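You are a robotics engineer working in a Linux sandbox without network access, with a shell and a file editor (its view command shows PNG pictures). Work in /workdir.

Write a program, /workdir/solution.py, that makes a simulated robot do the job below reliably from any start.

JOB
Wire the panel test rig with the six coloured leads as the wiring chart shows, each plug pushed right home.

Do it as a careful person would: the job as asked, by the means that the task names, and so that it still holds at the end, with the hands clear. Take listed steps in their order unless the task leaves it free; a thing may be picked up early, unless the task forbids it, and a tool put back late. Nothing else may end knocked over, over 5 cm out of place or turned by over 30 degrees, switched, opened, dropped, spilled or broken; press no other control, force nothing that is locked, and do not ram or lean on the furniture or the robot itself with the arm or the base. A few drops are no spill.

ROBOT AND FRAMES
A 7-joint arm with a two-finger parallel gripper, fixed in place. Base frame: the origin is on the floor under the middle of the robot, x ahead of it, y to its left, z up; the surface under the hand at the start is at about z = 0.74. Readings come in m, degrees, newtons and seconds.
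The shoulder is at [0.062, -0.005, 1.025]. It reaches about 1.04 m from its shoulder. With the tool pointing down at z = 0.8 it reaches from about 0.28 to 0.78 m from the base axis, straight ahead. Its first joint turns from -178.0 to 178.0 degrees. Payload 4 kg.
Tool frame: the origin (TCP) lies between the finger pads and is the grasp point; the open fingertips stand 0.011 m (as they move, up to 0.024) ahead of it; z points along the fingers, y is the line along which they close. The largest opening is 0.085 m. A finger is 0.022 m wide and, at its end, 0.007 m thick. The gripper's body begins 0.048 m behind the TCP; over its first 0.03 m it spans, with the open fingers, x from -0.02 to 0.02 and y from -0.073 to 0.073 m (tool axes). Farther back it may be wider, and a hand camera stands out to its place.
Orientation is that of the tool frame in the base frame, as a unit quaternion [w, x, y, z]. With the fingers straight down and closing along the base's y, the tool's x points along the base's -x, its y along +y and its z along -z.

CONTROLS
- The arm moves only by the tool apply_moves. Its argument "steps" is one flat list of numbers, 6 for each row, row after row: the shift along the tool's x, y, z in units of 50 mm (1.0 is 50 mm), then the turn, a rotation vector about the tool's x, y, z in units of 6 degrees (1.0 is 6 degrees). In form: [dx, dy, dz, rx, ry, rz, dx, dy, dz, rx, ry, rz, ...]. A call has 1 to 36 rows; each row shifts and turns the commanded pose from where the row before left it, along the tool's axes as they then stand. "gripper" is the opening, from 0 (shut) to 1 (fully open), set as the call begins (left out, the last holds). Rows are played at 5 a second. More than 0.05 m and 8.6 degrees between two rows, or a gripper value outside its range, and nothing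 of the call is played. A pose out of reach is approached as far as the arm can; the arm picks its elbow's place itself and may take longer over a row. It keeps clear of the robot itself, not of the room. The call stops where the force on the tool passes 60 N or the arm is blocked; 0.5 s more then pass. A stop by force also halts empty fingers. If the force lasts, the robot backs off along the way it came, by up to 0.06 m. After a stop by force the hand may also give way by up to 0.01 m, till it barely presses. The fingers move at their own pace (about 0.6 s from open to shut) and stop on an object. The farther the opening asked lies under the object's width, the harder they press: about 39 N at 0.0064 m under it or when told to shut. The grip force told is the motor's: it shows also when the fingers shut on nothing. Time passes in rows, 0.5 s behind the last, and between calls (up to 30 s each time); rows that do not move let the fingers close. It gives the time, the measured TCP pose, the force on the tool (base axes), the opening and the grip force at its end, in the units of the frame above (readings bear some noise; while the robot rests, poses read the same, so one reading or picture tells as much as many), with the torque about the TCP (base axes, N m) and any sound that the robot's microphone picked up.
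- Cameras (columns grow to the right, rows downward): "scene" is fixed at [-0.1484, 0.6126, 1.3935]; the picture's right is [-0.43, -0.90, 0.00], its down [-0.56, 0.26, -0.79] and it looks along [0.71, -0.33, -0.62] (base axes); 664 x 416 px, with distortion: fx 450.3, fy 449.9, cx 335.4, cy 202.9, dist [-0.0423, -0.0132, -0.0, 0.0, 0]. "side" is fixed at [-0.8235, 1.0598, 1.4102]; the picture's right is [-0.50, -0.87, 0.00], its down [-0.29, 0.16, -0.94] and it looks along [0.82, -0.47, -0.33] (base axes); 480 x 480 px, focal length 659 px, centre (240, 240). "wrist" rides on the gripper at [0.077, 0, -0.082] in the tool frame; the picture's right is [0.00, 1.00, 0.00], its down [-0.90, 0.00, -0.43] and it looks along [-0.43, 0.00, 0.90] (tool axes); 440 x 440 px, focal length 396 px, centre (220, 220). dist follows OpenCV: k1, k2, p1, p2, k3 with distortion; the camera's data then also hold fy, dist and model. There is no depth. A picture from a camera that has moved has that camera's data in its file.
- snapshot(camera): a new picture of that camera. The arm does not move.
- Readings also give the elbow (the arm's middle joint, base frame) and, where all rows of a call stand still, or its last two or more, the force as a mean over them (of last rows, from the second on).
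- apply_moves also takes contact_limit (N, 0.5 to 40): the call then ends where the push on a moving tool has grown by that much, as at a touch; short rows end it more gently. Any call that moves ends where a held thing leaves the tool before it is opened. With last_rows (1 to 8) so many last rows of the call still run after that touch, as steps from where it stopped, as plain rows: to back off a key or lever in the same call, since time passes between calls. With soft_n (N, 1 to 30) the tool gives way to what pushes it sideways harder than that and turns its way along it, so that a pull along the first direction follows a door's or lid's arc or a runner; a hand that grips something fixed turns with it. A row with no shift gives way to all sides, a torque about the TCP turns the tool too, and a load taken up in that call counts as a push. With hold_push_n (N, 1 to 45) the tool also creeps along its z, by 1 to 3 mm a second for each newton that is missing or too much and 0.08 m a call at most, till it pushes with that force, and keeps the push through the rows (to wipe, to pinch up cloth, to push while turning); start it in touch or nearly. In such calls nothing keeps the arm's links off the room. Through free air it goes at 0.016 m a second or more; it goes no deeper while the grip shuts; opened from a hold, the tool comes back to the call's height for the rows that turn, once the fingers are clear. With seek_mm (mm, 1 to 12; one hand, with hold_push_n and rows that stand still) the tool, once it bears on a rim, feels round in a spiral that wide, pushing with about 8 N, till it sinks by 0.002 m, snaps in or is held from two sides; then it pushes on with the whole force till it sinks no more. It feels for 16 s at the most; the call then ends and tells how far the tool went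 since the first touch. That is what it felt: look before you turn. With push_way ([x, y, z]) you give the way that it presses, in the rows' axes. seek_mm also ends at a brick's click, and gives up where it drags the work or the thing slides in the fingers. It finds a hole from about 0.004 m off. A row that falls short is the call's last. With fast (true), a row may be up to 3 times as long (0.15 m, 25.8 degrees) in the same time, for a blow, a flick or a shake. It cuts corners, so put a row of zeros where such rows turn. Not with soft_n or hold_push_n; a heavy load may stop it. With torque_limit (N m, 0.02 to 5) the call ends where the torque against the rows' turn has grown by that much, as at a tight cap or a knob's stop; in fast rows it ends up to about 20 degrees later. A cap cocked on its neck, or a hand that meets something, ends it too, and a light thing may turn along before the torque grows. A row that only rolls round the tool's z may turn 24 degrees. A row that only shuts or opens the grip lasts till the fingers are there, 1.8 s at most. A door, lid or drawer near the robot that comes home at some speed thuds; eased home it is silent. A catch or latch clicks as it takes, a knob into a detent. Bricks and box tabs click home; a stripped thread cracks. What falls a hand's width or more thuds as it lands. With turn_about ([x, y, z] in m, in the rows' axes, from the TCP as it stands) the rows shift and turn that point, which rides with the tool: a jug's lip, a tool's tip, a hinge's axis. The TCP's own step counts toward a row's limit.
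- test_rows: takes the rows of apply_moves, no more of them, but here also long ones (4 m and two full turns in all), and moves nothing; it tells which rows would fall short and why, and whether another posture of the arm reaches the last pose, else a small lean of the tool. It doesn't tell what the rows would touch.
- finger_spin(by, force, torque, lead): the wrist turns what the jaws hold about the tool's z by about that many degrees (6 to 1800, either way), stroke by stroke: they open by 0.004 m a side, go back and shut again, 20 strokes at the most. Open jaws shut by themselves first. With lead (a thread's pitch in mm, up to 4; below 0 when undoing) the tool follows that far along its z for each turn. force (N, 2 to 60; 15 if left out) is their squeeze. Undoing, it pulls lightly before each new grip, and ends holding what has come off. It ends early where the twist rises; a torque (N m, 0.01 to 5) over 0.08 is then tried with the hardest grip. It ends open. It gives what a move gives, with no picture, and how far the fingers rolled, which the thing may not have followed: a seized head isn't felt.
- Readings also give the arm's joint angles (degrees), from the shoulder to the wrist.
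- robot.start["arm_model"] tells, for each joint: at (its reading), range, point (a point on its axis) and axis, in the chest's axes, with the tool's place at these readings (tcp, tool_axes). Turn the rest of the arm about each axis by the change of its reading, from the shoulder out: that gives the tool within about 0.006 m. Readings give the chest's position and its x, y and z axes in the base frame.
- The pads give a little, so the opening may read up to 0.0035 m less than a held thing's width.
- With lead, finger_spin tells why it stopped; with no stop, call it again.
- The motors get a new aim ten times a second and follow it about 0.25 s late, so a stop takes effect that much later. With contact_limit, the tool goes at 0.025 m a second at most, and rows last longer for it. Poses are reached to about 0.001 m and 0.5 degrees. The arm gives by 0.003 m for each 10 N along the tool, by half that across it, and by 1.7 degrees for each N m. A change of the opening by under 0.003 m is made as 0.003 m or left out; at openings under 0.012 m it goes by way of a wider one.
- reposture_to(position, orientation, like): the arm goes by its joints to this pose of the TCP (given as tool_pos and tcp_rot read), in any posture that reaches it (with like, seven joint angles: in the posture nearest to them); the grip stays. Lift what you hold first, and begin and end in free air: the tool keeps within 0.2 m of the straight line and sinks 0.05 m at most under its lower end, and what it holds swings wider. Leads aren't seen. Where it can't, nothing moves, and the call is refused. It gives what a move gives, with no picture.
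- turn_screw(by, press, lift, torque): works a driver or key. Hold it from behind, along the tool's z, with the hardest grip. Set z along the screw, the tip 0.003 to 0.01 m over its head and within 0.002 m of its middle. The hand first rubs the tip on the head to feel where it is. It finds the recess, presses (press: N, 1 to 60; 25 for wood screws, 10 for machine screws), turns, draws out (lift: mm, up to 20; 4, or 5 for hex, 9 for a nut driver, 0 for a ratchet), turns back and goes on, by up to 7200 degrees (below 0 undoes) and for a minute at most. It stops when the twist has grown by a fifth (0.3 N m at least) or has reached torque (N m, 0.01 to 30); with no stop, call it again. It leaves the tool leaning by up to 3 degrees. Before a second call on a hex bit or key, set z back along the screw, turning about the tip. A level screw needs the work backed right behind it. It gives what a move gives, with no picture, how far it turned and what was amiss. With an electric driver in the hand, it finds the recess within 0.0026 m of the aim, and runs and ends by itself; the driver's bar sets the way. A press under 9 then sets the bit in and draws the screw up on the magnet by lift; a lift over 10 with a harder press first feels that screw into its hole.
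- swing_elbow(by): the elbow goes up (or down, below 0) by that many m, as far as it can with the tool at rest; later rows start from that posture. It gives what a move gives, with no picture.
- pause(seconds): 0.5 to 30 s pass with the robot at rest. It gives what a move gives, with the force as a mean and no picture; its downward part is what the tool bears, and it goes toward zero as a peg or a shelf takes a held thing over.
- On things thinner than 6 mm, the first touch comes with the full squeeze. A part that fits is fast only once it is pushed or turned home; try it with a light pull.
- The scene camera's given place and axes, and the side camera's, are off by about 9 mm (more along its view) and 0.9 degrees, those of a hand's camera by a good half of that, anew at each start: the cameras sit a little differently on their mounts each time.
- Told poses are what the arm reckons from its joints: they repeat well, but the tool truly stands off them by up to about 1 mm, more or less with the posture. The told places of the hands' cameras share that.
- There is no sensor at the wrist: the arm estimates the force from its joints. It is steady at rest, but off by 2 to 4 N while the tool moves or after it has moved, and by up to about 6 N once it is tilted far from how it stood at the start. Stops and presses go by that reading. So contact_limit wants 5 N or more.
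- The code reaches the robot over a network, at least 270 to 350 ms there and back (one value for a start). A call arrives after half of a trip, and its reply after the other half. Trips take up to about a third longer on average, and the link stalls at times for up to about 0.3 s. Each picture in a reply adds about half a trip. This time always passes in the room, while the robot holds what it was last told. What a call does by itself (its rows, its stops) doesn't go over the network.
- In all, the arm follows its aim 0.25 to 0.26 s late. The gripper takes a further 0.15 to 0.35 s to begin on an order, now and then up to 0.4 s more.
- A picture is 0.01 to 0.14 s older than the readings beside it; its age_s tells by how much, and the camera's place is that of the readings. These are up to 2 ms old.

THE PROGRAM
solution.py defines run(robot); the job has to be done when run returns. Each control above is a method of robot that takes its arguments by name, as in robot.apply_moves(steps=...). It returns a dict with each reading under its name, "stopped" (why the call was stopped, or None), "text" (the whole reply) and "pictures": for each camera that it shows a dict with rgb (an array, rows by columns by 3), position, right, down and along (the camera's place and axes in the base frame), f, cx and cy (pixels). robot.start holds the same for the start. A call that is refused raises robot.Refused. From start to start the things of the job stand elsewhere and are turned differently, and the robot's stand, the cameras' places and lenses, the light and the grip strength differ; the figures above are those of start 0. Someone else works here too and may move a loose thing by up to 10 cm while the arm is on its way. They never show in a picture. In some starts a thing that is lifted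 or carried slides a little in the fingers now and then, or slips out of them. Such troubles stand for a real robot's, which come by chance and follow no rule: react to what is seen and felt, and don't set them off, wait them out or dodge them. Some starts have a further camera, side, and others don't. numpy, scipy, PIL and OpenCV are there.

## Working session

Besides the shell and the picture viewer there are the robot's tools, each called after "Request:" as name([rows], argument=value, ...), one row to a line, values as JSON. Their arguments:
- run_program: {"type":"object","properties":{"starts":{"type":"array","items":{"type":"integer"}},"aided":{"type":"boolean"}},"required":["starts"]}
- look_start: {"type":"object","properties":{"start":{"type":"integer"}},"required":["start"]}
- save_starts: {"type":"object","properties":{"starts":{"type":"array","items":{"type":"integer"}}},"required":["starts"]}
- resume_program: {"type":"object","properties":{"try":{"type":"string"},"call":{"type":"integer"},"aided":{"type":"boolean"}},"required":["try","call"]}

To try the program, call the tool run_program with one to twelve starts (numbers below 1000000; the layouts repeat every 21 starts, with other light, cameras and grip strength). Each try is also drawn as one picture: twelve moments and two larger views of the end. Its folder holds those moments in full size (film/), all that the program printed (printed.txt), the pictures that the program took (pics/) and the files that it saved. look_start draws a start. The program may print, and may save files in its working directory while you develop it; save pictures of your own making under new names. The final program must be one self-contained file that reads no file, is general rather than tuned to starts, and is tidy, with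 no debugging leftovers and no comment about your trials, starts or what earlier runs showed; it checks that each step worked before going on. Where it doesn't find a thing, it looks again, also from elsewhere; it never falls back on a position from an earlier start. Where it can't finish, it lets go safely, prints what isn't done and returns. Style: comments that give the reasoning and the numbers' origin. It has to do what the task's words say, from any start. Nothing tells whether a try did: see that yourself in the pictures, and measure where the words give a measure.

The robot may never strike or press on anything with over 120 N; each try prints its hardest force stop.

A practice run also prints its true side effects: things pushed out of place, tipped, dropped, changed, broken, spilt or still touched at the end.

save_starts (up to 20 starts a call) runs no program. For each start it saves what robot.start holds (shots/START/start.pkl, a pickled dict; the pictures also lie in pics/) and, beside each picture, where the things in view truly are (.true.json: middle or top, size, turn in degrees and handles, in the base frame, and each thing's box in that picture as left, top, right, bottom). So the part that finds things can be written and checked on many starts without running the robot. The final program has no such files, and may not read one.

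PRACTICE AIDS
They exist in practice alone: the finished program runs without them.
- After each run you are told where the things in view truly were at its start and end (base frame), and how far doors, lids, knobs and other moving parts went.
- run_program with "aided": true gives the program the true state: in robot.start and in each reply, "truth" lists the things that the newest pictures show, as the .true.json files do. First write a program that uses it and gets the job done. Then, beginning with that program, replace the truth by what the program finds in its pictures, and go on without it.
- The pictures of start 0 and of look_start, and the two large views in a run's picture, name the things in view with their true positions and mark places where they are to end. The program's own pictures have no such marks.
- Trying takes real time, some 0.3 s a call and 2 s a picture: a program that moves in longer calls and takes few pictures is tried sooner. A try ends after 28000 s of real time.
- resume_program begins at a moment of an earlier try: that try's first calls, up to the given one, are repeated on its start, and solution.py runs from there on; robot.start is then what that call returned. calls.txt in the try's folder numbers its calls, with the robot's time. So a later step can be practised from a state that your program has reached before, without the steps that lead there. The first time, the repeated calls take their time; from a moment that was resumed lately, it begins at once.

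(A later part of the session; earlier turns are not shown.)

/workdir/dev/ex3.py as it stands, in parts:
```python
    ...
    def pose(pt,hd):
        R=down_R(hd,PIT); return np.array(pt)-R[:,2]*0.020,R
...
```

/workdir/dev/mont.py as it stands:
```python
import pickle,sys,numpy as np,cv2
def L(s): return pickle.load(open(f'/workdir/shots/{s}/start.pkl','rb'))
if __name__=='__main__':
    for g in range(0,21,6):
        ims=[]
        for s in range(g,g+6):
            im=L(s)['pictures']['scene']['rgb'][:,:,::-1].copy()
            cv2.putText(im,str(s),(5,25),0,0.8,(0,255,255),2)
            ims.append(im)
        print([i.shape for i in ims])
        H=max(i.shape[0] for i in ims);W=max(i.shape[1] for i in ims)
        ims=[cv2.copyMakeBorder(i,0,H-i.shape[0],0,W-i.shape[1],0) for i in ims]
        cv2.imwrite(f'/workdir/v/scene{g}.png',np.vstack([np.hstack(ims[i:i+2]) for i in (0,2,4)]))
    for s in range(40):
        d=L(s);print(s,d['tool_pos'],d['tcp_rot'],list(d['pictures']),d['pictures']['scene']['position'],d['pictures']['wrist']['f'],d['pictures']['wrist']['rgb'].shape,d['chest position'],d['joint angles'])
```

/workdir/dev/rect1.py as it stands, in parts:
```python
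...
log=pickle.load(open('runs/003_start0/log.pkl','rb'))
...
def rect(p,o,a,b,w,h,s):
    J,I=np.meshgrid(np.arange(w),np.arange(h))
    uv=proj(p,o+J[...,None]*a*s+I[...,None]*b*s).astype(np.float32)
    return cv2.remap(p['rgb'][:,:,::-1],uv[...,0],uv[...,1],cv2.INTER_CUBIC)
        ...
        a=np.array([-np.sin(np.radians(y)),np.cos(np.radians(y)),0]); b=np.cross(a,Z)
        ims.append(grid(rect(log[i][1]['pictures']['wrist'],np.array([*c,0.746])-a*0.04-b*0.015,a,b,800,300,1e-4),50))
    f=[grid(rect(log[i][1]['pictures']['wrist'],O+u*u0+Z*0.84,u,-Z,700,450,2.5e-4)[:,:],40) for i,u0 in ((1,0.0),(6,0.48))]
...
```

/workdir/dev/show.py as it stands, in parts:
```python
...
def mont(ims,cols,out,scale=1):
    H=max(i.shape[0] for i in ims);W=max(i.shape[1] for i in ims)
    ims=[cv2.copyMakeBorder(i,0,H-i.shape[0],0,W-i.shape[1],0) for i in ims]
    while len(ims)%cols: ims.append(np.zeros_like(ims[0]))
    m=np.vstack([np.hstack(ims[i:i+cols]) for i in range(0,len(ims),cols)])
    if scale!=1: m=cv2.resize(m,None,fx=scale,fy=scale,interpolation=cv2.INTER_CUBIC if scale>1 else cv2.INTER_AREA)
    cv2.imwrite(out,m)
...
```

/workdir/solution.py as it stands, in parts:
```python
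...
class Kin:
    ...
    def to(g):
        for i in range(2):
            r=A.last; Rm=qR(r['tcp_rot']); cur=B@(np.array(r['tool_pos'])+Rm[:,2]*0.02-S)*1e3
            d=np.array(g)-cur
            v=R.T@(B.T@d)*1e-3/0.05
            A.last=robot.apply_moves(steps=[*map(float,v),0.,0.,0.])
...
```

```bash
cd /workdir; python3 - <<'E'
import sys; sys.path.insert(0,'dev')
from rect1 import *
S0=np.array([0.5012, 0.4845, 0])-u*0.1365
print((S0-O)@u)
a=grid(rect(log[0][1]['pictures']['wrist'],S0+u*0.05+n*0.2+Z*0.825,u,-n,900,460,5e-4),40)
# chart plane from picture 38 and scene is measured later
cv2.imwrite('v/z.png',a)
E
mkdir -p src; cat > src/a_geom.py <<'E'
"""Wire the panel test rig with the six coloured leads, as its wiring chart shows.

Plan: find the rig in a fixed camera; measure its sockets with the hand camera, which calibrates that
camera too; read the chart by matching its words with the labels on the instruments; then, plug by plug,
survey the bench, take the plug that is easiest to take, look at how it sits in the fingers, and push it
into its socket till it snaps home. At the end every plug is looked at once more.

Lengths are in metres, angles in radians unless a name says otherwise.
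"""
import cv2
import numpy as np
from scipy import ndimage
from scipy.optimize import least_squares, linear_sum_assignment, minimize
from scipy.spatial.transform import Rotation

UP = np.array([0.0, 0.0, 1.0])
BENCH_Z = 0.74                      # from the task; only a first guess, the sockets give the true height

# The rig, measured in rectified pictures. Rig frame: origin on the bench under the first socket,
# x along the row of sockets (to the right for the robot), y into the front faces, z up.
SOCKET_X = np.array([0, 44, 136, 176, 216, 256, 296, 336, 409, 453, 529, 573]) * 1e-3
SOCKET_Z = 0.042
SOCKET_RADIUS = 0.009               # of the dark disc round the hole
BOX_OF_SOCKET = [0, 0, 1, 1, 1, 1, 1, 1, 2, 2, 3, 3]
BOX_X = np.array([[-52, 96], [106, 366], [376, 486], [496, 606]]) * 1e-3
BOX_HEIGHT = 0.085
BOX_DEPTH = 0.11


class GiveUp(Exception):
    """The job cannot be carried on; the message says why."""


def unit(heading):
    return np.array([np.cos(heading), np.sin(heading), 0.0])


def about_z(angle):
    return Rotation.from_rotvec(angle * UP).as_matrix()


def wrap(angle):
    return (angle + np.pi) % (2 * np.pi) - np.pi


def matrix(quaternion):
    return Rotation.from_quat(np.roll(quaternion, -1)).as_matrix()


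def tool_axes(heading, lean):
    """Fingers down with their tips leaning toward `heading`; the hand camera sits behind and looks that way."""
    return about_z(heading) @ Rotation.from_rotvec([0, -lean, 0]).as_matrix() @ np.diag([-1.0, 1.0, -1.0])


class Frame:
    """A frame given in its parent: its origin, and its axes as columns."""

    def __init__(self, origin, axes):
        self.origin, self.axes = np.array(origin, float), np.array(axes, float)

    def out(self, points):
        return np.asarray(points, float) @ self.axes.T + self.origin

    def into(self, points):
        return (np.asarray(points, float) - self.origin) @ self.axes

    def child(self, frame):
        """A frame that is given in this one, in this one's parent."""
        return Frame(self.out(frame.origin), self.axes @ frame.axes)

    def local(self, frame):
        """A frame that is given in this one's parent, in this one."""
        return Frame(self.into(frame.origin), self.axes.T @ frame.axes)


class View:
    """A picture and its camera. `pose` has x to the picture's right, y down it and z along the view."""

    def __init__(self, picture):
        self.rgb = np.asarray(picture["rgb"], np.float32)
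        self.told = Frame(picture["position"], np.array([picture[k] for k in ("right", "down", "along")]).T)
        self.pose = self.told
        self.focal = np.array([picture["f"], picture.get("fy", picture["f"])])
        self.centre = np.array([picture["cx"], picture["cy"]]) - 0.5       # to pixel indices
        self.k1, self.k2 = picture.get("dist", (0.0, 0.0))[:2]

    def place(self, mount, frame):
        """Correct the told pose by the camera's mounting error (rotation vector, shift) and give it in `frame`."""
        self.pose = frame.local(self.told.child(Frame(mount[3:], Rotation.from_rotvec(mount[:3]).as_matrix())))
        return self

    def project(self, points):
        """Pixels of points; those behind the camera or far off its axis land outside the picture."""
        local = self.pose.into(points)
        flat = local[..., :2] / np.maximum(local[..., 2:], 1e-4)
        r2 = np.minimum((flat ** 2).sum(-1, keepdims=True), 1.5)
        return flat * (1 + self.k1 * r2 + self.k2 * r2 ** 2) * self.focal + self.centre

    def hit(self, pixels, axis, level):
        """Where the rays through pixels (of a camera without distortion) meet the plane coordinate[axis] = level."""
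        flat = (np.asarray(pixels, float) - self.centre) / self.focal
        rays = np.concatenate([flat, np.ones_like(flat[..., :1])], -1) @ self.pose.axes.T
        return self.pose.origin + rays * ((level - self.pose.origin[axis]) / rays[..., axis:axis + 1])

    def sample(self, image, points, outside=0.0):
        """The values of an image of this view at a grid of points."""
        pixels = np.clip(self.project(points), -1e4, 1e4).astype(np.float32)
        return cv2.remap(image, pixels, None, cv2.INTER_LINEAR, borderValue=(outside,) * 4)


def grid(xs, ys, zs):
    """Points on a plane: one argument is a number; of the other two the first runs along the columns."""
    return np.stack(np.meshgrid(xs, ys, zs, indexing="ij"), -1).squeeze().transpose(1, 0, 2)


def ramp(value, zero, one):
    return np.clip((value - zero) / (one - zero), 0, 1).astype(np.float32)


E
cat > src/b_rig.py <<'E'
# ---------------------------------------------------------------------------------------- finding the rig

def rough_rig(views):
    """The rig's frame to a few centimetres, from the colours of the instruments' tops; None if it isn't seen."""
    cell = 0.01
    xs = ys = np.arange(-1.2, 1.2, cell)
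    shares, seen = np.zeros((4, len(ys), len(xs)), np.float32), np.zeros((len(ys), len(xs)), np.float32)
    for view in views:
        r, g, b = np.log(cv2.GaussianBlur(view.rgb, (0, 0), 1) + 8).transpose(2, 0, 1)
        cast = np.clip(np.median(r - b), -0.1, 0.2)
        warmth = r - b - cast
        layers = (ramp(g - b, 0.4, 0.7) * ramp(r - g, -0.1, 0.0),                  # the meter's yellow
                  ramp(-warmth, 0.25, 0.45),                                       # the load bank's blue
                  ramp(g - np.median(g), 0.1, 0.4) * ramp(np.abs(warmth), 0.35, 0.2),   # the supply's cream
                  ramp(r - g, 0.06, 0.12) * ramp(warmth, 0.7, 0.5))                # the bench's brown
        for share, layer, height in zip(shares, layers, (BOX_HEIGHT, BOX_HEIGHT, BOX_HEIGHT, 0.0)):
            np.maximum(share, view.sample(layer, grid(xs, ys, BENCH_Z + height)), out=share)
    shares = [cv2.blur(share, (9, 9)) for share in shares]
    tops = [(k, BOX_X[box].mean(), BOX_DEPTH / 2, 1.0) for k, box in enumerate((3, 2, 0))]
    bench = [(3, x, -0.14, 0.15) for x in np.linspace(0, SOCKET_X[-1], 5)]
    best, rig = 0.0, None
    for turn in np.radians(np.arange(0, 360, 2)):
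        axes = about_z(turn)
        parts = [weight * np.roll(shares[k], -np.round(axes[:2, :2] @ [x, y] / cell).astype(int), (1, 0))
                 for k, x, y, weight in tops + bench]
        # Yellow and blue must both be there, and the faces must look toward the robot.
        score = sum(parts) * (np.minimum(parts[0], parts[1]) > 0.25)
        score *= xs[None] * axes[0, 1] + ys[:, None] * axes[1, 1] > 0.3
        row, column = np.unravel_index(score.argmax(), score.shape)
        if score[row, column] > best:
            best, rig = score[row, column], Frame([xs[column], ys[row], BENCH_Z], axes)
    return rig if best > 1.5 else None


E
cat > dev/t_rough.py <<'E'
import sys,time; sys.path.insert(0,'dev')
from mont import L; from show import mont
exec(open('src/a_geom.py').read()+open('src/b_rig.py').read().replace('return rig if best > 1.5 else None','return rig,best'))
ims=[]
for s in range(40):
    d=L(s); v=View(d['pictures']['scene']); t=time.time(); rig,best=rough_rig([v])
    print(s,round(float(best),2),np.round(rig.origin,2),round(np.degrees(np.arctan2(rig.axes[1,1],rig.axes[0,1]))),'ends r',np.round(np.linalg.norm(rig.out([[0,0,0],[.573,0,0]])[:,:2]-[.06,0],axis=1),2),'d %.2f'%((rig.origin-[.06,0,0])@rig.axes[:,1]))
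    im=v.rgb[:,:,::-1].astype(np.uint8).copy()
    for p in v.project(rig.out([[x,0,SOCKET_Z] for x in SOCKET_X])): cv2.circle(im,tuple(int(a) for a in p),3,(255,0,255),-1)
    ims.append(im)
mont(ims[:20],5,'v/z.png',0.45)
E
python3 dev/t_rough.py
```

```text
0.047842737855332884
0 3.34 [0.39 0.57 0.74] 48 ends r [0.66 0.78] d 0.64
1 3.14 [0.34 0.64 0.74] 46 ends r [0.7  0.73] d 0.65
2 2.35 [0.52 0.07 0.74] -2 ends r [0.47 0.67] d 0.46
3 3.42 [0.37 0.55 0.74] 48 ends r [0.63 0.75] d 0.62
4 3.48 [0.39 0.51 0.74] 48 ends r [0.61 0.77] d 0.60
5 2.7 [0.47 0.48 0.74] 48 ends r [0.63 0.84] d 0.63
6 3.51 [0.43 0.44 0.74] 50 ends r [0.57 0.81] d 0.57
7 3.23 [0.35 0.51 0.74] 48 ends r [0.59 0.73] d 0.57
8 3.37 [0.39 0.57 0.74] 48 ends r [0.66 0.78] d 0.64
9 2.68 [0.39 0.51 0.74] 48 ends r [0.61 0.77] d 0.60
10 3.15 [0.34 0.62 0.74] 48 ends r [0.68 0.74] d 0.65
11 2.7 [0.53 0.13 0.74] -4 ends r [0.49 0.62] d 0.46
12 3.51 [0.38 0.63 0.74] 48 ends r [0.71 0.79] d 0.68
13 2.95 [0.31 0.49 0.74] 48 ends r [0.55 0.68] d 0.53
14 3.42 [ 0.51 -0.06  0.74] 6 ends r [0.45 0.81] d 0.44
15 3.49 [0.57 0.06 0.74] 0 ends r [0.51 0.72] d 0.51
16 3.47 [0.36 0.51 0.74] 48 ends r [0.59 0.74] d 0.58
17 3.31 [0.42 0.43 0.74] 48 ends r [0.56 0.79] d 0.56
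18 3.47 [0.33 0.49 0.74] 50 ends r [0.56 0.72] d 0.55
19 2.38 [0.37 0.6  0.74] 40 ends r [0.68 0.7 ] d 0.62
20 3.5 [0.38 0.54 0.74] 48 ends r [0.63 0.76] d 0.62
21 3.52 [0.39 0.56 0.74] 50 ends r [0.65 0.79] d 0.64
22 3.46 [0.37 0.59 0.74] 48 ends r [0.67 0.76] d 0.65
23 2.6 [0.57 0.   0.74] 0 ends r [0.51 0.77] d 0.51
24 3.37 [0.35 0.54 0.74] 50 ends r [0.61 0.75] d 0.60
25 3.46 [0.39 0.49 0.74] 50 ends r [0.59 0.78] d 0.59
26 3.01 [0.42 0.37 0.74] 52 ends r [0.52 0.81] d 0.51
27 2.05 [0.45 0.48 0.74] 40 ends r [0.62 0.76] d 0.61
28 3.2 [0.33 0.48 0.74] 48 ends r [0.55 0.7 ] d 0.54
29 2.59 [0.32 0.59 0.74] 42 ends r [0.64 0.66] d 0.59
30 3.2 [0.35 0.56 0.74] 46 ends r [0.63 0.72] d 0.60
31 3.54 [0.34 0.62 0.74] 48 ends r [0.68 0.74] d 0.65
32 2.73 [0.51 0.14 0.74] 2 ends r [0.47 0.64] d 0.45
33 3.45 [0.41 0.61 0.74] 50 ends r [0.7  0.83] d 0.69
34 3.43 [0.34 0.52 0.74] 48 ends r [0.59 0.72] d 0.57
35 3.59 [ 0.53 -0.04  0.74] 6 ends r [0.47 0.81] d 0.46
36 3.3 [0.51 0.08 0.74] 4 ends r [0.46 0.69] d 0.45
37 3.45 [0.3  0.49 0.74] 50 ends r [0.55 0.69] d 0.53
38 3.47 [0.4  0.44 0.74] 48 ends r [0.56 0.77] d 0.55
39 2.15 [0.31 0.58 0.74] 42 ends r [0.63 0.65] d 0.57
```

View /workdir/v/z.png

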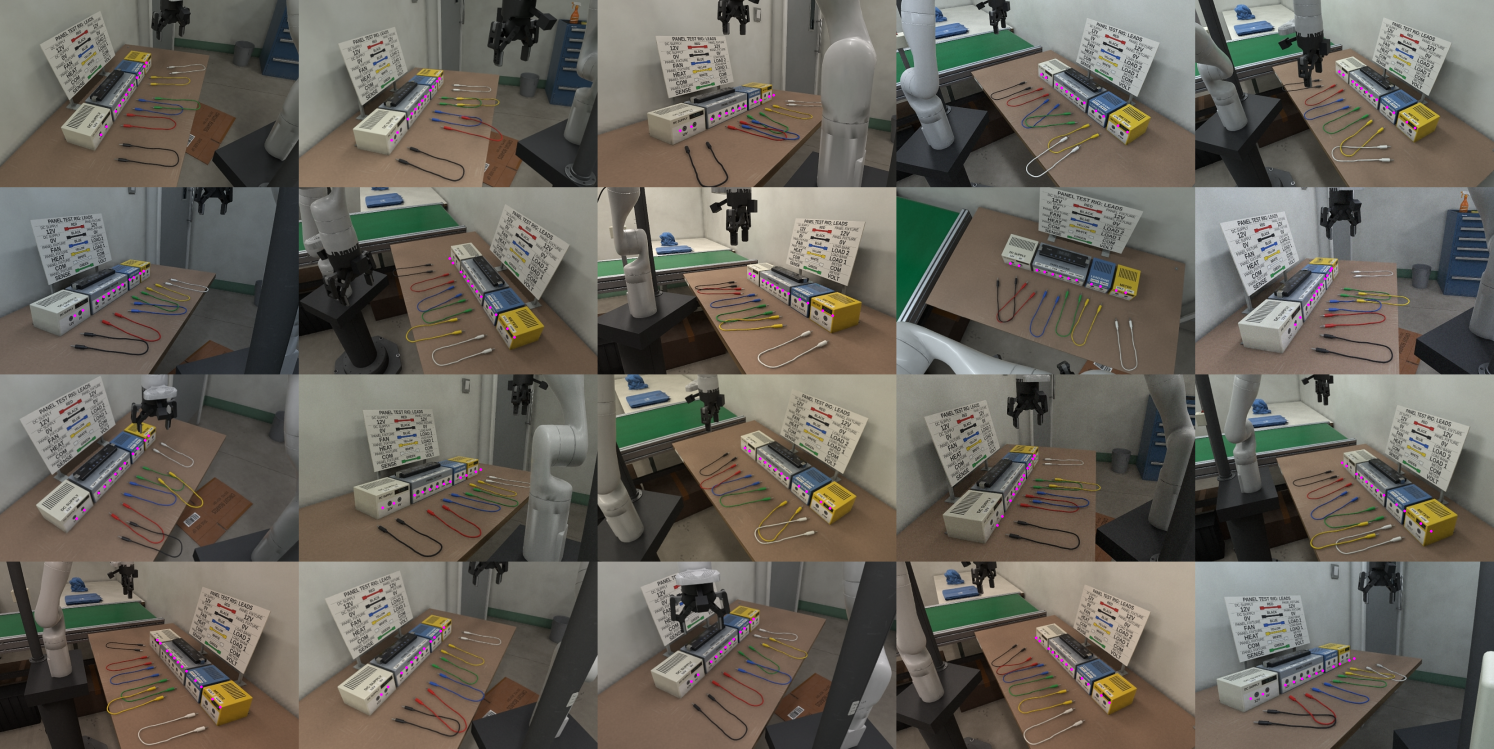

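```bash
cd /workdir; python3 - <<'E'
s=open('src/b_rig.py').read()
s=s.replace("(BOX_HEIGHT, BOX_HEIGHT, BOX_HEIGHT, 0.0)","(middle, middle, middle, 0.0)")
s=s.replace("    cell = 0.01\n","    cell, middle = 0.01, 0.7 * BOX_HEIGHT      # tops and sides together centre on about this height\n")
s=s.replace("cv2.blur(share, (9, 9))","cv2.GaussianBlur(share, (0, 0), 4)")
s=s.replace("shares, seen = np.zeros((4, len(ys), len(xs)), np.float32), np.zeros((len(ys), len(xs)), np.float32)","shares = np.zeros((4, len(ys), len(xs)), np.float32)")
s=s.replace("> 0.25)\n","> 0.2)\n")
open('src/b_rig.py','w').write(s)
E
python3 dev/t_rough.py > /tmp/o; paste <(head -19 /tmp/o | cut -c1-36) <(tail -19 /tmp/o| cut -c1-36)
cat > src/c_arm.py <<'E'
# ---------------------------------------------------------------------------------------- the arm

FULL_OPENING = 0.085
SHOULDER = np.array([0.06, 0.0, 1.025])


class Arm:
    """The robot's controls, with poses given in `self.frame` (the rig's frame, once that is known)."""

    def __init__(self, robot):
        self.robot = robot
        self.frame = Frame(np.zeros(3), np.eye(3))
        self.mount = np.zeros(6)            # the hand camera's mounting error
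        self.sounds = []
        self.note(robot.start)
        self.aim_axes = self.told.axes      # rows are reckoned in the commanded axes, not in the measured ones
        self.camera = self.told.local(View(robot.start["pictures"]["wrist"]).told)

    def note(self, reply):
        self.reply = reply
        self.told = Frame(reply["tool_pos"], matrix(reply["tcp_rot"]))
        self.sounds += [line for line in reply["text"].splitlines() if line.startswith("heard")]

    @property
    def tool(self):
        return self.frame.local(self.told)

    @property
    def force(self):
        return np.array(self.reply["ft_force"]) @ self.frame.axes

    @property
    def width(self):
        return self.reply["width"]

    def play(self, rows, aim_axes, opening=None, **options):
        """One call of apply_moves. True if all its rows were played and reached."""
        if opening is not None:
            options["gripper"] = float(opening / FULL_OPENING)
        self.note(self.robot.apply_moves(steps=[float(x) for row in rows for x in row], **options))
        done = not self.reply["stopped"] and "out of reach" not in self.reply["text"]
        # After a stop the robot commands the pose that it has come to.
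        astray = Rotation.from_matrix(aim_axes.T @ self.told.axes).magnitude() > np.radians(6)
        self.aim_axes = aim_axes if done and not astray else self.told.axes
        return done

    def go(self, *poses, step=0.04, rest=0, **options):
        """Move from the measured position through tool poses, at most `step` and 7 degrees a row."""
        position, axes, rows, aims = self.told.origin, self.aim_axes, [], []
        for pose in map(self.frame.child, poses):
            turn = Rotation.from_matrix(axes.T @ pose.axes).as_rotvec()
            count = int(max(np.linalg.norm(pose.origin - position) / step, np.degrees(np.linalg.norm(turn)) / 7)) + 1
            for _ in range(count):
                rows.append([*(pose.origin - position) @ axes / count / 0.05, *np.degrees(turn) / count / 6])
                axes = axes @ Rotation.from_rotvec(turn / count).as_matrix()
                aims.append(axes)
            position = pose.origin
        rows, aims = rows + [[0] * 6] * rest, aims + [axes] * rest
        return all(self.play(rows[k:k + 36], aims[k:k + 36][-1], **options) for k in range(0, len(rows), 36))

    def shift(self, offset, rows=1, rest=0, **options):
        """Shift the commanded pose. Unlike go() this is right under load, when the arm has given way."""
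        row = [*self.frame.axes @ offset @ self.aim_axes / rows / 0.05, 0, 0, 0]
        return self.play([row] * rows + [[0] * 6] * rest, self.aim_axes, **options)

    def press(self, way, newtons, rows):
        push_way = [float(x) for x in self.frame.axes @ way @ self.aim_axes]
        return self.play([[0] * 6] * rows, self.aim_axes, hold_push_n=newtons, push_way=push_way)

    def grip(self, opening):
        """Set the opening and wait: the fingers begin up to 0.75 s late."""
        return self.play([[0] * 6] * 4, self.aim_axes, opening=opening)

    def look(self):
        return View(self.robot.snapshot(camera="wrist")["pictures"]["wrist"]).place(self.mount, self.frame)

    def viewing(self, target, distance, heading, lean):
        """The tool pose that has `target` in the middle of the hand camera's picture."""
        axes = tool_axes(heading, lean)
        return Frame(target - axes @ (self.camera.origin + distance * self.camera.axes[:, 2]), axes)

    def turn_wrist_over(self, bearing):
        """Take the posture with joint 6 bent the other way, facing `bearing`.

        As the arm starts, joint 7 is at its end just when the hand camera looks away from the robot. With the
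        wrist turned over, joint 7 is in the middle of its range there. The change is made close to the base,
        where the tool's 0.2 m of swing stays clear of the chart.
        """
        outward = (self.told.origin - SHOULDER) * [1, 1, 0]
        near = SHOULDER + outward * min(1, 0.33 / np.linalg.norm(outward)) + 0.1 * UP
        self.go(self.frame.local(Frame(near, self.aim_axes)))
        for radius, height in ((0.33, 0.1), (0.40, 0.1), (0.36, 0.2)):
            axes = tool_axes(bearing, 0.0)
            # The elbow leans to one side, which keeps joint 5 off its own end.
            like = [float(np.degrees(bearing)) - 28, 10, -40, 90, -165, -85, -10]
            try:
                self.note(self.robot.reposture_to(
                    position=[float(x) for x in SHOULDER + radius * unit(bearing) + height * UP],
                    orientation=[float(x) for x in np.roll(Rotation.from_matrix(axes).as_quat(), 1)], like=like))
            except self.robot.Refused:
                continue
            self.aim_axes = self.told.axes if self.reply["stopped"] else axes
            if self.reply["joint angles"][5] < 0:
                return
        raise GiveUp("the arm could not take a posture that suits the rig")


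E
cat >> src/b_rig.py <<'E'
def dark_discs(view):
    """Pixels of the middles of dark ellipses on a pale ground: the sockets, and now and then something else."""
    grey = cv2.GaussianBlur(view.rgb.mean(2), (0, 0), 0.8)
    ground = cv2.morphologyEx(grey, cv2.MORPH_CLOSE, np.ones((41, 41), np.uint8))
    middles = []
    for outline in cv2.findContours((grey < 0.68 * ground).astype(np.uint8), cv2.RETR_LIST, cv2.CHAIN_APPROX_NONE)[0]:
        area = cv2.contourArea(outline)
        if 70 < area < 2000:
            middle, sizes, _ = cv2.fitEllipse(outline)
            if (abs(np.pi * sizes[0] * sizes[1] / 4 / area - 1) < 0.08 and min(sizes) > 0.35 * max(sizes)
                    and cv2.arcLength(outline, True) < 0.6 * np.pi * sum(sizes)):
                middles.append(middle)
    return np.reshape(middles, (-1, 2))


def match_sockets(views):
    """The rig's frame within the views' frame, from the uneven spacing of its sockets; None if too few show."""
    found = np.vstack([view.hit(dark_discs(view), 2, SOCKET_Z) for view in views])
    best, rig = 0.0, None
    for left in found:
        for right in found:
            length, turn = np.linalg.norm(right - left), np.arctan2(*(right - left)[1::-1])
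            if length < 0.15 or abs(turn) > np.radians(30):
                continue
            for x in SOCKET_X:
                frame = Frame(left - x * unit(turn) - SOCKET_Z * UP, about_z(turn))
                sockets = frame.out(socket_places())
                misses = np.linalg.norm(sockets[:, None] - found[None], axis=2).min(1)
                score = ramp(misses, 0.014, 0.004).sum()
                if score > best:
                    best, rig = score, frame
    # A row shifted by one socket would still match up to seven of the twelve.
    return rig if best > 7.5 else None


def socket_places():
    return np.array([[x, 0.0, SOCKET_Z] for x in SOCKET_X])


def in_clear_view(view, points):
    """Which points show in the hand camera, away from the picture's rim and the fully open fingers."""
    column, row = np.moveaxis(view.project(points), -1, 0)
    return (np.abs(column - 220) < np.where(row < 280, 214, 115)) & (np.abs(row - 220) < 214)


def disc_middle(view, socket):
    """The middle of the socket's disc on the plane of the face, searched 12 mm round `socket`; None if not seen."""
    cell = 0.00025
    span = np.arange(-100, 101) * cell
    patch = view.sample(view.rgb.mean(2), grid(socket[0] + span, socket[1], socket[2] + span))
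    radius = np.hypot(*np.meshgrid(span[50:-50], span[50:-50]))
    template = ramp(radius, SOCKET_RADIUS - 0.0005, SOCKET_RADIUS + 0.0005)
    ring = ((radius > 0.005) & (radius < 0.0125)).astype(np.float32)
    fit = np.nan_to_num(cv2.matchTemplate(patch, template, cv2.TM_CCOEFF_NORMED, mask=ring), posinf=0, neginf=0)
    row, column = np.unravel_index(fit[1:-1, 1:-1].argmax(), (fit.shape[0] - 2, fit.shape[1] - 2))
    if fit[row + 1, column + 1] < 0.85:
        return None
    x = column + 1 + vertex(*fit[row + 1, column:column + 3]) - 50
    z = row + 1 + vertex(*fit[row:row + 3, column + 1]) - 50
    middle = socket + np.array([x, 0, z]) * cell
    corners = middle + SOCKET_RADIUS * np.array([[-1, 0, -1], [-1, 0, 1], [1, 0, -1], [1, 0, 1]])
    return middle if in_clear_view(view, corners).all() else None


def vertex(before, peak, after):
    """Where between three samples a parabola through them peaks."""
    return float(np.clip(0.5 * (after - before) / max(2 * peak - before - after, 1e-9), -1, 1))


def adjust(views, rig, mount):
    """Fit the rig's frame and the hand camera's mounting error to the sockets in all the views together.

    Returns both, how often each socket was seen, and the misfit in pixels.
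    """
    sightings = []
    for view in views:
        view.place(mount, rig)
        middles = [(k, disc_middle(view, socket)) for k, socket in enumerate(socket_places())
                   if in_clear_view(view, socket)]
        middles = [(k, middle) for k, middle in middles if middle is not None]
        if middles:
            sightings.append((view, [k for k, _ in middles], view.project([middle for _, middle in middles])))
    seen = np.bincount([k for _, which, _ in sightings for k in which], minlength=len(SOCKET_X))
    if not sightings:
        return rig, mount, seen, np.inf

    def moved(x):
        return rig.child(Frame(x[6:9], about_z(x[9])))

    def misfits(x):
        pixels = [view.place(x[:6], moved(x)).project(socket_places()[which]) - where
                  for view, which, where in sightings]
        # The task gives the mounting error as about 0.5 degrees and 5 mm; a sighting is good to half a pixel.
        return np.concatenate([np.vstack(pixels).ravel(), 0.5 * x[:3] / 0.01, 0.5 * x[3:6] / 0.005])

    fit = least_squares(misfits, np.concatenate([mount, np.zeros(4)]), x_scale=0.001, loss="soft_l1")
    for view in views:
        view.place(fit.x[:6], moved(fit.x))
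    return moved(fit.x), fit.x[:6], seen, np.sqrt(np.mean(fit.fun[:-6] ** 2))


E
cat > src/f_setup.py <<'E'
# ---------------------------------------------------------------------------------------- measuring the rig

AHEAD = np.pi / 2                   # the heading into the sockets, in the rig's frame


def find_rig(arm):
    """Set arm.frame to the rig's, good to a centimetre, and return the hand camera's views that showed it."""
    pictures = arm.robot.start["pictures"]
    rig = rough_rig([View(pictures["scene"])]) or rough_rig([View(picture) for picture in pictures.values()])
    middle = arm.told.origin if rig is None else rig.out([SOCKET_X.mean(), 0, 0])
    arm.turn_wrist_over(np.arctan2(*(middle - SHOULDER)[1::-1]))
    for attempt in range(3):
        if rig is not None:
            arm.frame, views = rig, []
            for x in (0.13, 0.43) if attempt == 0 else (0.0, 0.2, 0.4, 0.55):
                arm.go(arm.viewing([x, -0.03, SOCKET_Z], 0.38, AHEAD, np.radians(18)))
                views.append(arm.look())
            closer = match_sockets(views)
            if closer is not None:
                arm.frame = rig.child(closer)
                return views
        # Look again, with the hand camera swept over all that the arm can reach.
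        arm.frame, views = Frame(np.zeros(3), np.eye(3)), []
        for bearing in np.radians([-60, -30, 0, 30, 60]):
            arm.go(Frame(SHOULDER + 0.33 * unit(bearing) + 0.1 * UP, tool_axes(bearing, np.radians(15 + 8 * attempt))))
            views.append(arm.look())
        rig = rough_rig(views)
    raise GiveUp("the rig was not found")


def measure_rig(arm, views):
    """Look at the sockets from near and far, left and right: that tells the camera's error from the rig's place."""
    looks = [(0.53, -25, 25, 0.22), (0.43, 0, 15, 0.21), (0.32, 30, 20, 0.23), (0.27, 0, 35, 0.24),
             (0.20, -30, 20, 0.23), (0.16, 0, 10, 0.20), (0.03, 15, 25, 0.21)]       # x, turn, lean, distance
    for offset in (0.0, 0.03):
        for x, turn, lean, distance in looks:
            arm.go(arm.viewing([x - offset, 0, SOCKET_Z], distance + offset, AHEAD + np.radians(turn), np.radians(lean)))
            views.append(arm.look())
        for _ in range(3):
            arm.frame, arm.mount, seen, misfit = adjust(views, arm.frame, arm.mount)
        if seen.min() >= 1 and seen.sum() >= 30 and misfit < 1.5:
            return views
    raise GiveUp("the sockets could not be measured")


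E
cat > dev/shim.py <<'E'

# ==== DEV SHIM ====
import pickle as _pk, time as _tm, sys as _sys, traceback as _tb
_LOG=[]
def _fr(f): return (f.origin.copy(),f.axes.copy())
_look0=Arm.look
def _look(self):
    pic=self.robot.snapshot(camera="wrist")
    st=[f.name for f in _tb.extract_stack()[-4:-1]]
    _LOG.append(dict(pic=pic['pictures']['wrist'],truth=pic.get('truth'),frame=_fr(self.frame),mount=self.mount.copy(),told=_fr(self.told),width=self.width,stack=st,t=self.reply['time_s'],info=dict(_INFO)))
    return View(pic["pictures"]["wrist"]).place(self.mount, self.frame)
_INFO={}
Arm.look=_look
_note0=Arm.note
def _note(self,reply):
    _note0(self,reply)
    ex=[l for l in reply['text'].split('\n') if l.split(':')[0] not in ('time_s','tool_pos','tcp_rot','ft_force','width','finger_force','joint angles','elbow','chest position','chest axes','mean force','ft_torque',"joints allow a turn about the tool's z of")]
    st=[f.name for f in _tb.extract_stack()[-5:-1]]
    print('   [%6.1f #%d] %s p%s F%s w%.1f q%s %s'%(reply['time_s'],len(_LOG),'/'.join(s for s in st if s not in('play','<genexpr>')),np.round(self.tool.origin*1e3,1),np.round(self.force,1),reply['width']*1e3,[int(a) for a in reply['joint angles']],ex or ''))
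Arm.note=_note
_run0=run
def run(robot):
    np.set_printoptions(suppress=True,precision=4,linewidth=200)
    t=_tm.time()
    try: _run0(robot)
    finally:
        _pk.dump(_LOG,open('log.pkl','wb'))
        print('real time %.0f cpu %.0f'%(_tm.time()-t,_tm.process_time())); print('\n'*1+' '*1500)
E
cat > dev/ex6.py <<'E'
def run(robot):
    arm=Arm(robot)
    views=measure_rig(arm,find_rig(arm))
    print('RIG',arm.frame.origin,np.degrees(np.arctan2(arm.frame.axes[1,1],arm.frame.axes[0,1])),np.degrees(arm.mount[:3]),arm.mount[3:]*1e3,adjust(views,arm.frame,arm.mount)[2:])
    for x,d,lean in ((0.22,0.42,45),(0.34,0.42,45)):
        arm.go(arm.viewing([x,0.2,0.26],d,AHEAD,np.radians(lean))); arm.look()
    for x in (0.0,0.2,0.4,0.6):
        arm.go(arm.viewing([x,-0.11,0],0.36,AHEAD,np.radians(-5))); arm.look()
E
cat src/a_geom.py src/b_rig.py src/c_arm.py src/f_setup.py dev/ex6.py dev/shim.py > solution.py
```

```text
0 2.78 [0.43 0.56 0.74] 48 ends r [0	21 3.0 [0.39 0.61 0.74] 48 ends r [0
1 2.66 [0.38 0.61 0.74] 48 ends r [0	22 2.92 [0.36 0.61 0.74] 48 ends r [
2 2.0 [0.59 0.02 0.74] -8 ends r [0.	23 2.04 [ 0.64 -0.08  0.74] -2 ends 
3 2.9 [0.37 0.58 0.74] 48 ends r [0.	24 2.84 [0.4  0.55 0.74] 48 ends r [
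4 2.97 [0.39 0.55 0.74] 48 ends r [0	25 2.99 [0.4  0.54 0.74] 48 ends r [
5 2.29 [0.55 0.46 0.74] 48 ends r [0	26 2.73 [0.43 0.46 0.74] 50 ends r [
6 2.99 [0.43 0.48 0.74] 48 ends r [0	27 1.73 [0.56 0.48 0.74] 38 ends r [
7 2.87 [0.34 0.57 0.74] 48 ends r [0	28 2.67 [0.37 0.47 0.74] 48 ends r [
8 2.77 [0.4  0.58 0.74] 48 ends r [0	29 2.35 [0.41 0.63 0.74] 36 ends r [
9 2.2 [0.45 0.48 0.74] 48 ends r [0.	30 2.65 [0.37 0.54 0.74] 48 ends r [
10 2.76 [0.39 0.64 0.74] 44 ends r [	31 2.9 [0.36 0.62 0.74] 48 ends r [0
11 2.2 [0.6  0.06 0.74] -4 ends r [0	32 2.26 [0.55 0.08 0.74] 0 ends r [0
12 3.01 [0.38 0.66 0.74] 48 ends r [	33 2.94 [0.45 0.63 0.74] 48 ends r [
13 2.45 [0.36 0.47 0.74] 48 ends r [	34 2.81 [0.37 0.51 0.74] 48 ends r [
14 2.81 [ 0.54 -0.02  0.74] 4 ends r	35 2.89 [ 0.55 -0.04  0.74] 4 ends r
15 2.91 [0.55 0.08 0.74] 4 ends r [0	36 2.65 [0.54 0.05 0.74] 2 ends r [0
16 2.88 [0.4  0.5  0.74] 48 ends r [	37 2.95 [0.36 0.51 0.74] 46 ends r [
17 2.77 [0.47 0.42 0.74] 48 ends r [	38 2.96 [0.41 0.47 0.74] 48 ends r [
18 2.96 [0.33 0.52 0.74] 50 ends r [	39 1.66 [0.37 0.6  0.74] 38 ends r [
```

```bash
cd /workdir; python3 - <<'E'
s=open('src/b_rig.py').read()
s=s.replace("(middle, middle, middle, 0.0)","(BOX_HEIGHT, BOX_HEIGHT, BOX_HEIGHT, 0.0)")
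s=s.replace("    cell, middle = 0.01, 0.7 * BOX_HEIGHT      # tops and sides together centre on about this height\n","    cell = 0.01\n")
s=s.replace("best > 1.5 else","best > 1.2 else")
open('src/b_rig.py','w').write(s)
E
sed -i 's/best > 1.5/best > 1.2/' dev/t_rough.py; python3 dev/t_rough.py > /tmp/o; paste <(head -19 /tmp/o | cut -c1-30) <(tail -19 /tmp/o| cut -c1-30); cat src/a_geom.py src/b_rig.py src/c_arm.py src/f_setup.py dev/ex6.py dev/shim.py > solution.py
```

```text
0 2.79 [0.39 0.57 0.74] 48 end	20 2.97 [0.38 0.53 0.74] 48 en
1 2.55 [0.34 0.64 0.74] 46 end	21 2.97 [0.4  0.57 0.74] 48 en
2 1.88 [0.53 0.08 0.74] -6 end	22 2.89 [0.37 0.59 0.74] 48 en
3 2.85 [0.38 0.55 0.74] 46 end	23 2.13 [0.58 0.01 0.74] -2 en
4 2.94 [0.39 0.51 0.74] 48 end	24 2.75 [0.35 0.54 0.74] 50 en
5 2.24 [0.46 0.48 0.74] 48 end	25 2.93 [0.4  0.5  0.74] 48 en
6 2.93 [0.43 0.46 0.74] 48 end	26 2.58 [0.44 0.39 0.74] 46 en
7 2.83 [0.36 0.52 0.74] 44 end	27 1.67 [0.47 0.5  0.74] 36 en
8 2.75 [0.39 0.57 0.74] 48 end	28 2.67 [0.32 0.48 0.74] 48 en
9 2.21 [0.38 0.51 0.74] 48 end	29 2.19 [0.32 0.6  0.74] 42 en
10 2.61 [0.35 0.63 0.74] 46 en	30 2.6 [0.35 0.56 0.74] 46 end
11 2.11 [0.54 0.13 0.74] -4 en	31 2.94 [0.35 0.63 0.74] 46 en
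12 2.98 [0.38 0.62 0.74] 48 en	32 2.16 [0.52 0.14 0.74] 0 end
13 2.38 [0.31 0.49 0.74] 48 en	33 2.91 [0.41 0.62 0.74] 48 en
14 2.68 [ 0.53 -0.06  0.74] 2 	34 2.85 [0.33 0.51 0.74] 48 en
15 2.87 [0.53 0.05 0.74] 2 end	35 2.85 [ 0.54 -0.04  0.74] 4 
16 2.9 [0.35 0.51 0.74] 48 end	36 2.61 [0.52 0.09 0.74] 2 end
17 2.74 [0.42 0.43 0.74] 48 en	37 2.83 [0.32 0.51 0.74] 46 en
18 2.89 [0.34 0.5  0.74] 48 en	38 2.94 [0.4  0.43 0.74] 48 en
Traceback (most recent call last):
  File "/workdir/dev/t_rough.py", line 7, in <module>
    print(s,round(float(best),2),np.round(rig.origin,2),round(np.degrees(np.arctan2(rig.axes[1,1],rig.axes[0,1]))),'ends r',np.round(np.linalg.norm(rig.out([[0,0,0],[.573,0,0]])[:,:2]-[.06,0],axis=1),2),'d %.2f'%((rig.origin-[.06,0,0])@rig.axes[:,1]))
                                          ^^^^^^^^^^
AttributeError: 'NoneType' object has no attribute 'origin'
```

Request:
run_program(starts=[27,4,2])

```text
start 27: the program ran to its end; ended at 65 s after 33 calls; force stops 0; side effects: none; picture: runs/008_start27/film.png
truly, at the start (base frame, m): red test lead middle [0.399, 0.241, 0.743]; red plug middle [0.453, 0.356, 0.746], turned -40.0 degrees; red plug middle [0.504, 0.313, 0.746], turned -40.0 degrees; black test lead middle [0.244, 0.294, 0.743]; black plug middle [0.321, 0.395, 0.746], turned -53.0 degrees; black plug middle [0.361, 0.342, 0.746], turned -53.0 degrees; blue test lead middle [0.487, 0.151, 0.743]; blue plug middle [0.523, 0.272, 0.746], turned -31.0 degrees; blue plug middle [0.579, 0.238, 0.746], turned -31.0 degrees; yellow test lead middle [0.547, -0.013, 0.743]; yellow plug middle [0.621, 0.089, 0.746], turned -51.0 degrees; yellow plug middle [0.663, 0.038, 0.746], turned -51.0 degrees; white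 test lead middle [0.685, -0.052, 0.743]; white plug middle [0.751, 0.057, 0.746], turned -46.0 degrees; white plug middle [0.796, 0.009, 0.746], turned -46.0 degrees; green test lead middle [0.55, 0.098, 0.743]
truly, at the end (base frame, m): red test lead middle [0.399, 0.241, 0.743]; red plug middle [0.453, 0.356, 0.746], turned -40.0 degrees; red plug middle [0.504, 0.313, 0.746], turned -40.0 degrees; black test lead middle [0.244, 0.294, 0.743]; black plug middle [0.321, 0.395, 0.746], turned -53.0 degrees; black plug middle [0.361, 0.342, 0.746], turned -53.0 degrees; blue test lead middle [0.487, 0.151, 0.743]; blue plug middle [0.523, 0.272, 0.746], turned -31.0 degrees; blue plug middle [0.579, 0.238, 0.746], turned -31.0 degrees; yellow test lead middle [0.547, -0.013, 0.743]; yellow plug middle [0.621, 0.089, 0.746], turned -51.0 degrees; yellow plug middle [0.663, 0.038, 0.746], turned -51.0 degrees; white test lead middle [0.685, -0.052, 0.743]; white plug middle [0.751, 0.057, 0.746], turned -46.0 degrees; white plug middle [0.796, 0.009, 0.746], turned -46.0 degrees; green test lead middle [0.55, 0.098, 0.743]
1, 108, -146, -20, -15] 
RIG [0.4388 0.4761 0.739 ] 45.005934929457624 [ 0.5456 -0.1741 -0.2601] [  2.6359   5.9838 -10.2272] (array([2, 2, 3, 4, 4, 6, 4, 5, 3, 3, 3, 2]), np.float64(0.484843059552696))
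   [  49.3 #9] run/go p[218.6 -86.  397.7] F[-1.2 -1.1 -2.9] w85.1 q[-44, 23, -86, 100, -153, -34, -2] 
   [  52.2 #10] run/go p[339.6 -83.9 398.5] F[-1.3 -0.9 -2.4] w85.1 q[-45, 36, -84, 89, -149, -42, 7] 
   [  55.7 #11] run/go p[  -1.4 -166.3  250.8] F[-0.5 -0.1 -0.8] w85.1 q[19, 36, -59, 84, -151, -80, -35] 
   [  58.3 #12] run/go p[ 200.2 -166.4  251.3] F[-1.3  0.2 -0.7] w85.1 q[-3, 38, -59, 81, -148, -83, -11] 
   [  60.8 #13] run/go p[ 400.  -166.9  249.8] F[-0.7  0.7  1.2] w85.1 q[-13, 48, -55, 60, -141, -92, 12] 
   [  63.9 #14] run/go p[ 569.9 -166.7  250.3] F[-0.4 -0.6  1.5] w85.1 q[-2, 68, -47, 1, -129, -113, 47] ['out of reach, approached as far as the arm can: row 5 (row 5: joint 4 at its end (1 is at the shoulder); short by 0.029 m and 0.0 degrees)']
real time 51 cpu 2

start 4: the program ran to its end; ended at 60 s after 32 calls; force stops 0; side effects: none; picture: runs/008_start4/film.png
truly, at the start (base frame, m): red test lead middle [0.357, 0.279, 0.743]; red plug middle [0.397, 0.399, 0.746], turned -34.0 degrees; red plug middle [0.452, 0.362, 0.746], turned -34.0 degrees; black test lead middle [0.195, 0.345, 0.743]; black plug middle [0.288, 0.431, 0.746], turned -62.0 degrees; black plug middle [0.319, 0.373, 0.746], turned -62.0 degrees; blue test lead middle [0.399, 0.176, 0.743]; blue plug middle [0.471, 0.281, 0.746], turned -49.0 degrees; blue plug middle [0.514, 0.231, 0.746], turned -49.0 degrees; yellow test lead middle [0.602, 0.034, 0.744]; yellow plug middle [0.64, 0.156, 0.746], turned -32.0 degrees; yellow plug middle [0.693, 0.12, 0.746], turned -33.0 degrees; white test lead middle [0.602, -0.03, 0.744]; white plug middle [0.714, 0.029, 0.746], turned -72.0 degrees; white plug middle [0.728, -0.03, 0.746], turned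 -78.0 degrees; green test lead middle [0.511, 0.12, 0.743]
truly, at the end (base frame, m): red test lead middle [0.357, 0.279, 0.743]; red plug middle [0.397, 0.399, 0.746], turned -34.0 degrees; red plug middle [0.452, 0.362, 0.746], turned -34.0 degrees; black test lead middle [0.195, 0.345, 0.743]; black plug middle [0.288, 0.431, 0.746], turned -62.0 degrees; black plug middle [0.319, 0.373, 0.746], turned -62.0 degrees; blue test lead middle [0.399, 0.176, 0.743]; blue plug middle [0.471, 0.281, 0.746], turned -49.0 degrees; blue plug middle [0.514, 0.231, 0.746], turned -49.0 degrees; yellow test lead middle [0.602, 0.034, 0.744]; yellow plug middle [0.64, 0.156, 0.746], turned -32.0 degrees; yellow plug middle [0.693, 0.12, 0.746], turned -33.0 degrees; white test lead middle [0.602, -0.03, 0.744]; white plug middle [0.714, 0.029, 0.746], turned -72.0 degrees; white plug middle [0.728, -0.03, 0.746], turned -78.0 degrees; green test lead middle [0.511, 0.12, 0.743]
-0.6  0.3 -2.2] w85.2 q[25, 41, -27, 83, -156, -50, -14] 
   [  39.2 #8] measure_rig/go p[ 45.2 -56.5 135.6] F[-1.8 -0.2 -2.9] w85.2 q[32, 33, -26, 106, -146, -20, -22] 
RIG [0.4042 0.5102 0.7384] 44.971458951365534 [-0.4562  0.1108 -0.442 ] [-4.9816 -3.0865  9.322 ] (array([2, 2, 3, 4, 4, 5, 4, 4, 3, 3, 3, 2]), np.float64(0.32709046458315594))
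   [  44.5 #9] run/go p[218.9 -86.1 397.2] F[-2.4  0.1 -2.3] w85.2 q[-40, 11, -77, 103, -175, -29, 9] 
   [  47.0 #10] run/go p[339.2 -84.7 397.4] F[-1.6  1.1 -3.4] w85.2 q[-45, 31, -84, 94, -151, -38, 4] 
   [  51.1 #11] run/go p[  -1.1 -166.5  250.8] F[-1.2  1.6 -1.6] w85.2 q[26, 37, -58, 82, -151, -81, -40] 
   [  53.7 #12] run/go p[ 199.7 -167.9  250.2] F[-1.4  1.1 -0.8] w85.2 q[0, 37, -59, 84, -149, -81, -17] 
   [  56.9 #13] run/go p[ 398.6 -166.9  250.6] F[-1.6  0.8 -0.9] w85.2 q[-12, 45, -56, 68, -143, -89, 6] 
   [  59.5 #14] run/go p[ 599.2 -167.   250.3] F[-1.3  0.8 -2.9] w85.2 q[-7, 63, -49, 19, -133, -107, 38] 
real time 46 cpu 2

start 2: the program ran to its end; ended at 55 s after 34 calls; force stops 0; side effects: none; picture: runs/008_start2/film.png
truly, at the start (base frame, m): red test lead middle [0.354, -0.167, 0.744]; red plug middle [0.48, -0.133, 0.746], turned -88.0 degrees; red plug middle [0.473, -0.199, 0.746], turned -94.0 degrees; black test lead middle [0.361, 0.109, 0.743]; black plug middle [0.483, 0.075, 0.746], turned -121.0 degrees; black plug middle [0.449, 0.018, 0.746], turned -121.0 degrees; blue test lead middle [0.316, -0.191, 0.744]; blue plug middle [0.44, -0.168, 0.746], turned -89.0 degrees; blue plug middle [0.437, -0.232, 0.746], turned -93.0 degrees; yellow test lead middle [0.349, -0.419, 0.743]; yellow plug middle [0.474, -0.4, 0.746], turned -97.0 degrees; yellow plug middle [0.467, -0.465, 0.746], turned -97.0 degrees; white test lead middle [0.321, -0.619, 0.743]; white plug middle [0.412, -0.532, 0.746], turned -61.0 degrees; white plug middle [0.444, -0.59, 0.746], turned -61.0 degrees; green test lead middle [0.367, -0.247, 0.744]
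truly, at the end (base frame, m): red test lead middle [0.354, -0.167, 0.744]; red plug middle [0.48, -0.133, 0.746], turned -88.0 degrees; red plug middle [0.473, -0.199, 0.746], turned -94.0 degrees; black test lead middle [0.361, 0.109, 0.743]; black plug middle [0.483, 0.075, 0.746], turned -121.0 degrees; black plug middle [0.449, 0.018, 0.746], turned -121.0 degrees; blue test lead middle [0.316, -0.191, 0.744]; blue plug middle [0.44, -0.168, 0.746], turned -89.0 degrees; blue plug middle [0.437, -0.232, 0.746], turned -93.0 degrees; yellow test lead middle [0.349, -0.419, 0.743]; yellow plug middle [0.474, -0.4, 0.746], turned -97.0 degrees; yellow plug middle [0.467, -0.465, 0.746], turned -97.0 degrees; white test lead middle [0.321, -0.619, 0.743]; white plug middle [0.412, -0.532, 0.746], turned -61.0 degrees; white plug middle [0.444, -0.59, 0.746], turned -61.0 degrees; green test lead middle [0.367, -0.247, 0.744]
w85.3 q[-57, 44, -64, 104, -128, -52, -27] 
   [  37.6 #8] measure_rig/go p[ 44.7 -56.3 134.9] F[ 0.9  3.4 -0.7] w85.3 q[-54, 34, -62, 127, -109, -23, -45] 
RIG [0.5466 0.0262 0.7382] -0.0003792626568160894 [ 0.0466 -0.1189 -0.0719] [-0.2667  2.9087 -0.7202] (array([2, 2, 3, 5, 5, 5, 4, 4, 3, 3, 2, 1]), np.float64(0.37219414584852967))
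   [  42.0 #9] run/go p[220.  -84.8 398.5] F[-0.   6.2 -3.1] w85.3 q[-113, 42, -117, 109, -133, -48, -13] 
   [  44.0 #10] run/go p[340.4 -84.2 398.4] F[-3.2  7.1 -1.7] w85.3 q[-109, 53, -111, 96, -130, -57, 1] 
   [  47.3 #11] run/go p[   0.2 -165.4  249.5] F[-0.6  1.1 -2.7] w85.3 q[-50, 28, -78, 106, -153, -74, -36] 
   [  50.0 #12] run/go p[ 201.  -166.4  250.6] F[1.5 1.5 0. ] w85.3 q[-76, 36, -80, 99, -143, -81, -11] 
   [  52.2 #13] run/go p[ 400.3 -166.1  250.8] F[ 0.9  1.2 -2.3] w85.3 q[-80, 48, -73, 75, -133, -92, 12] 
   [  54.7 #14] run/go p[ 598.9 -165.9  250.3] F[-0.9  0.8 -1.8] w85.3 q[-66, 64, -63, 19, -119, -108, 49] 
real time 47 cpu 2
```

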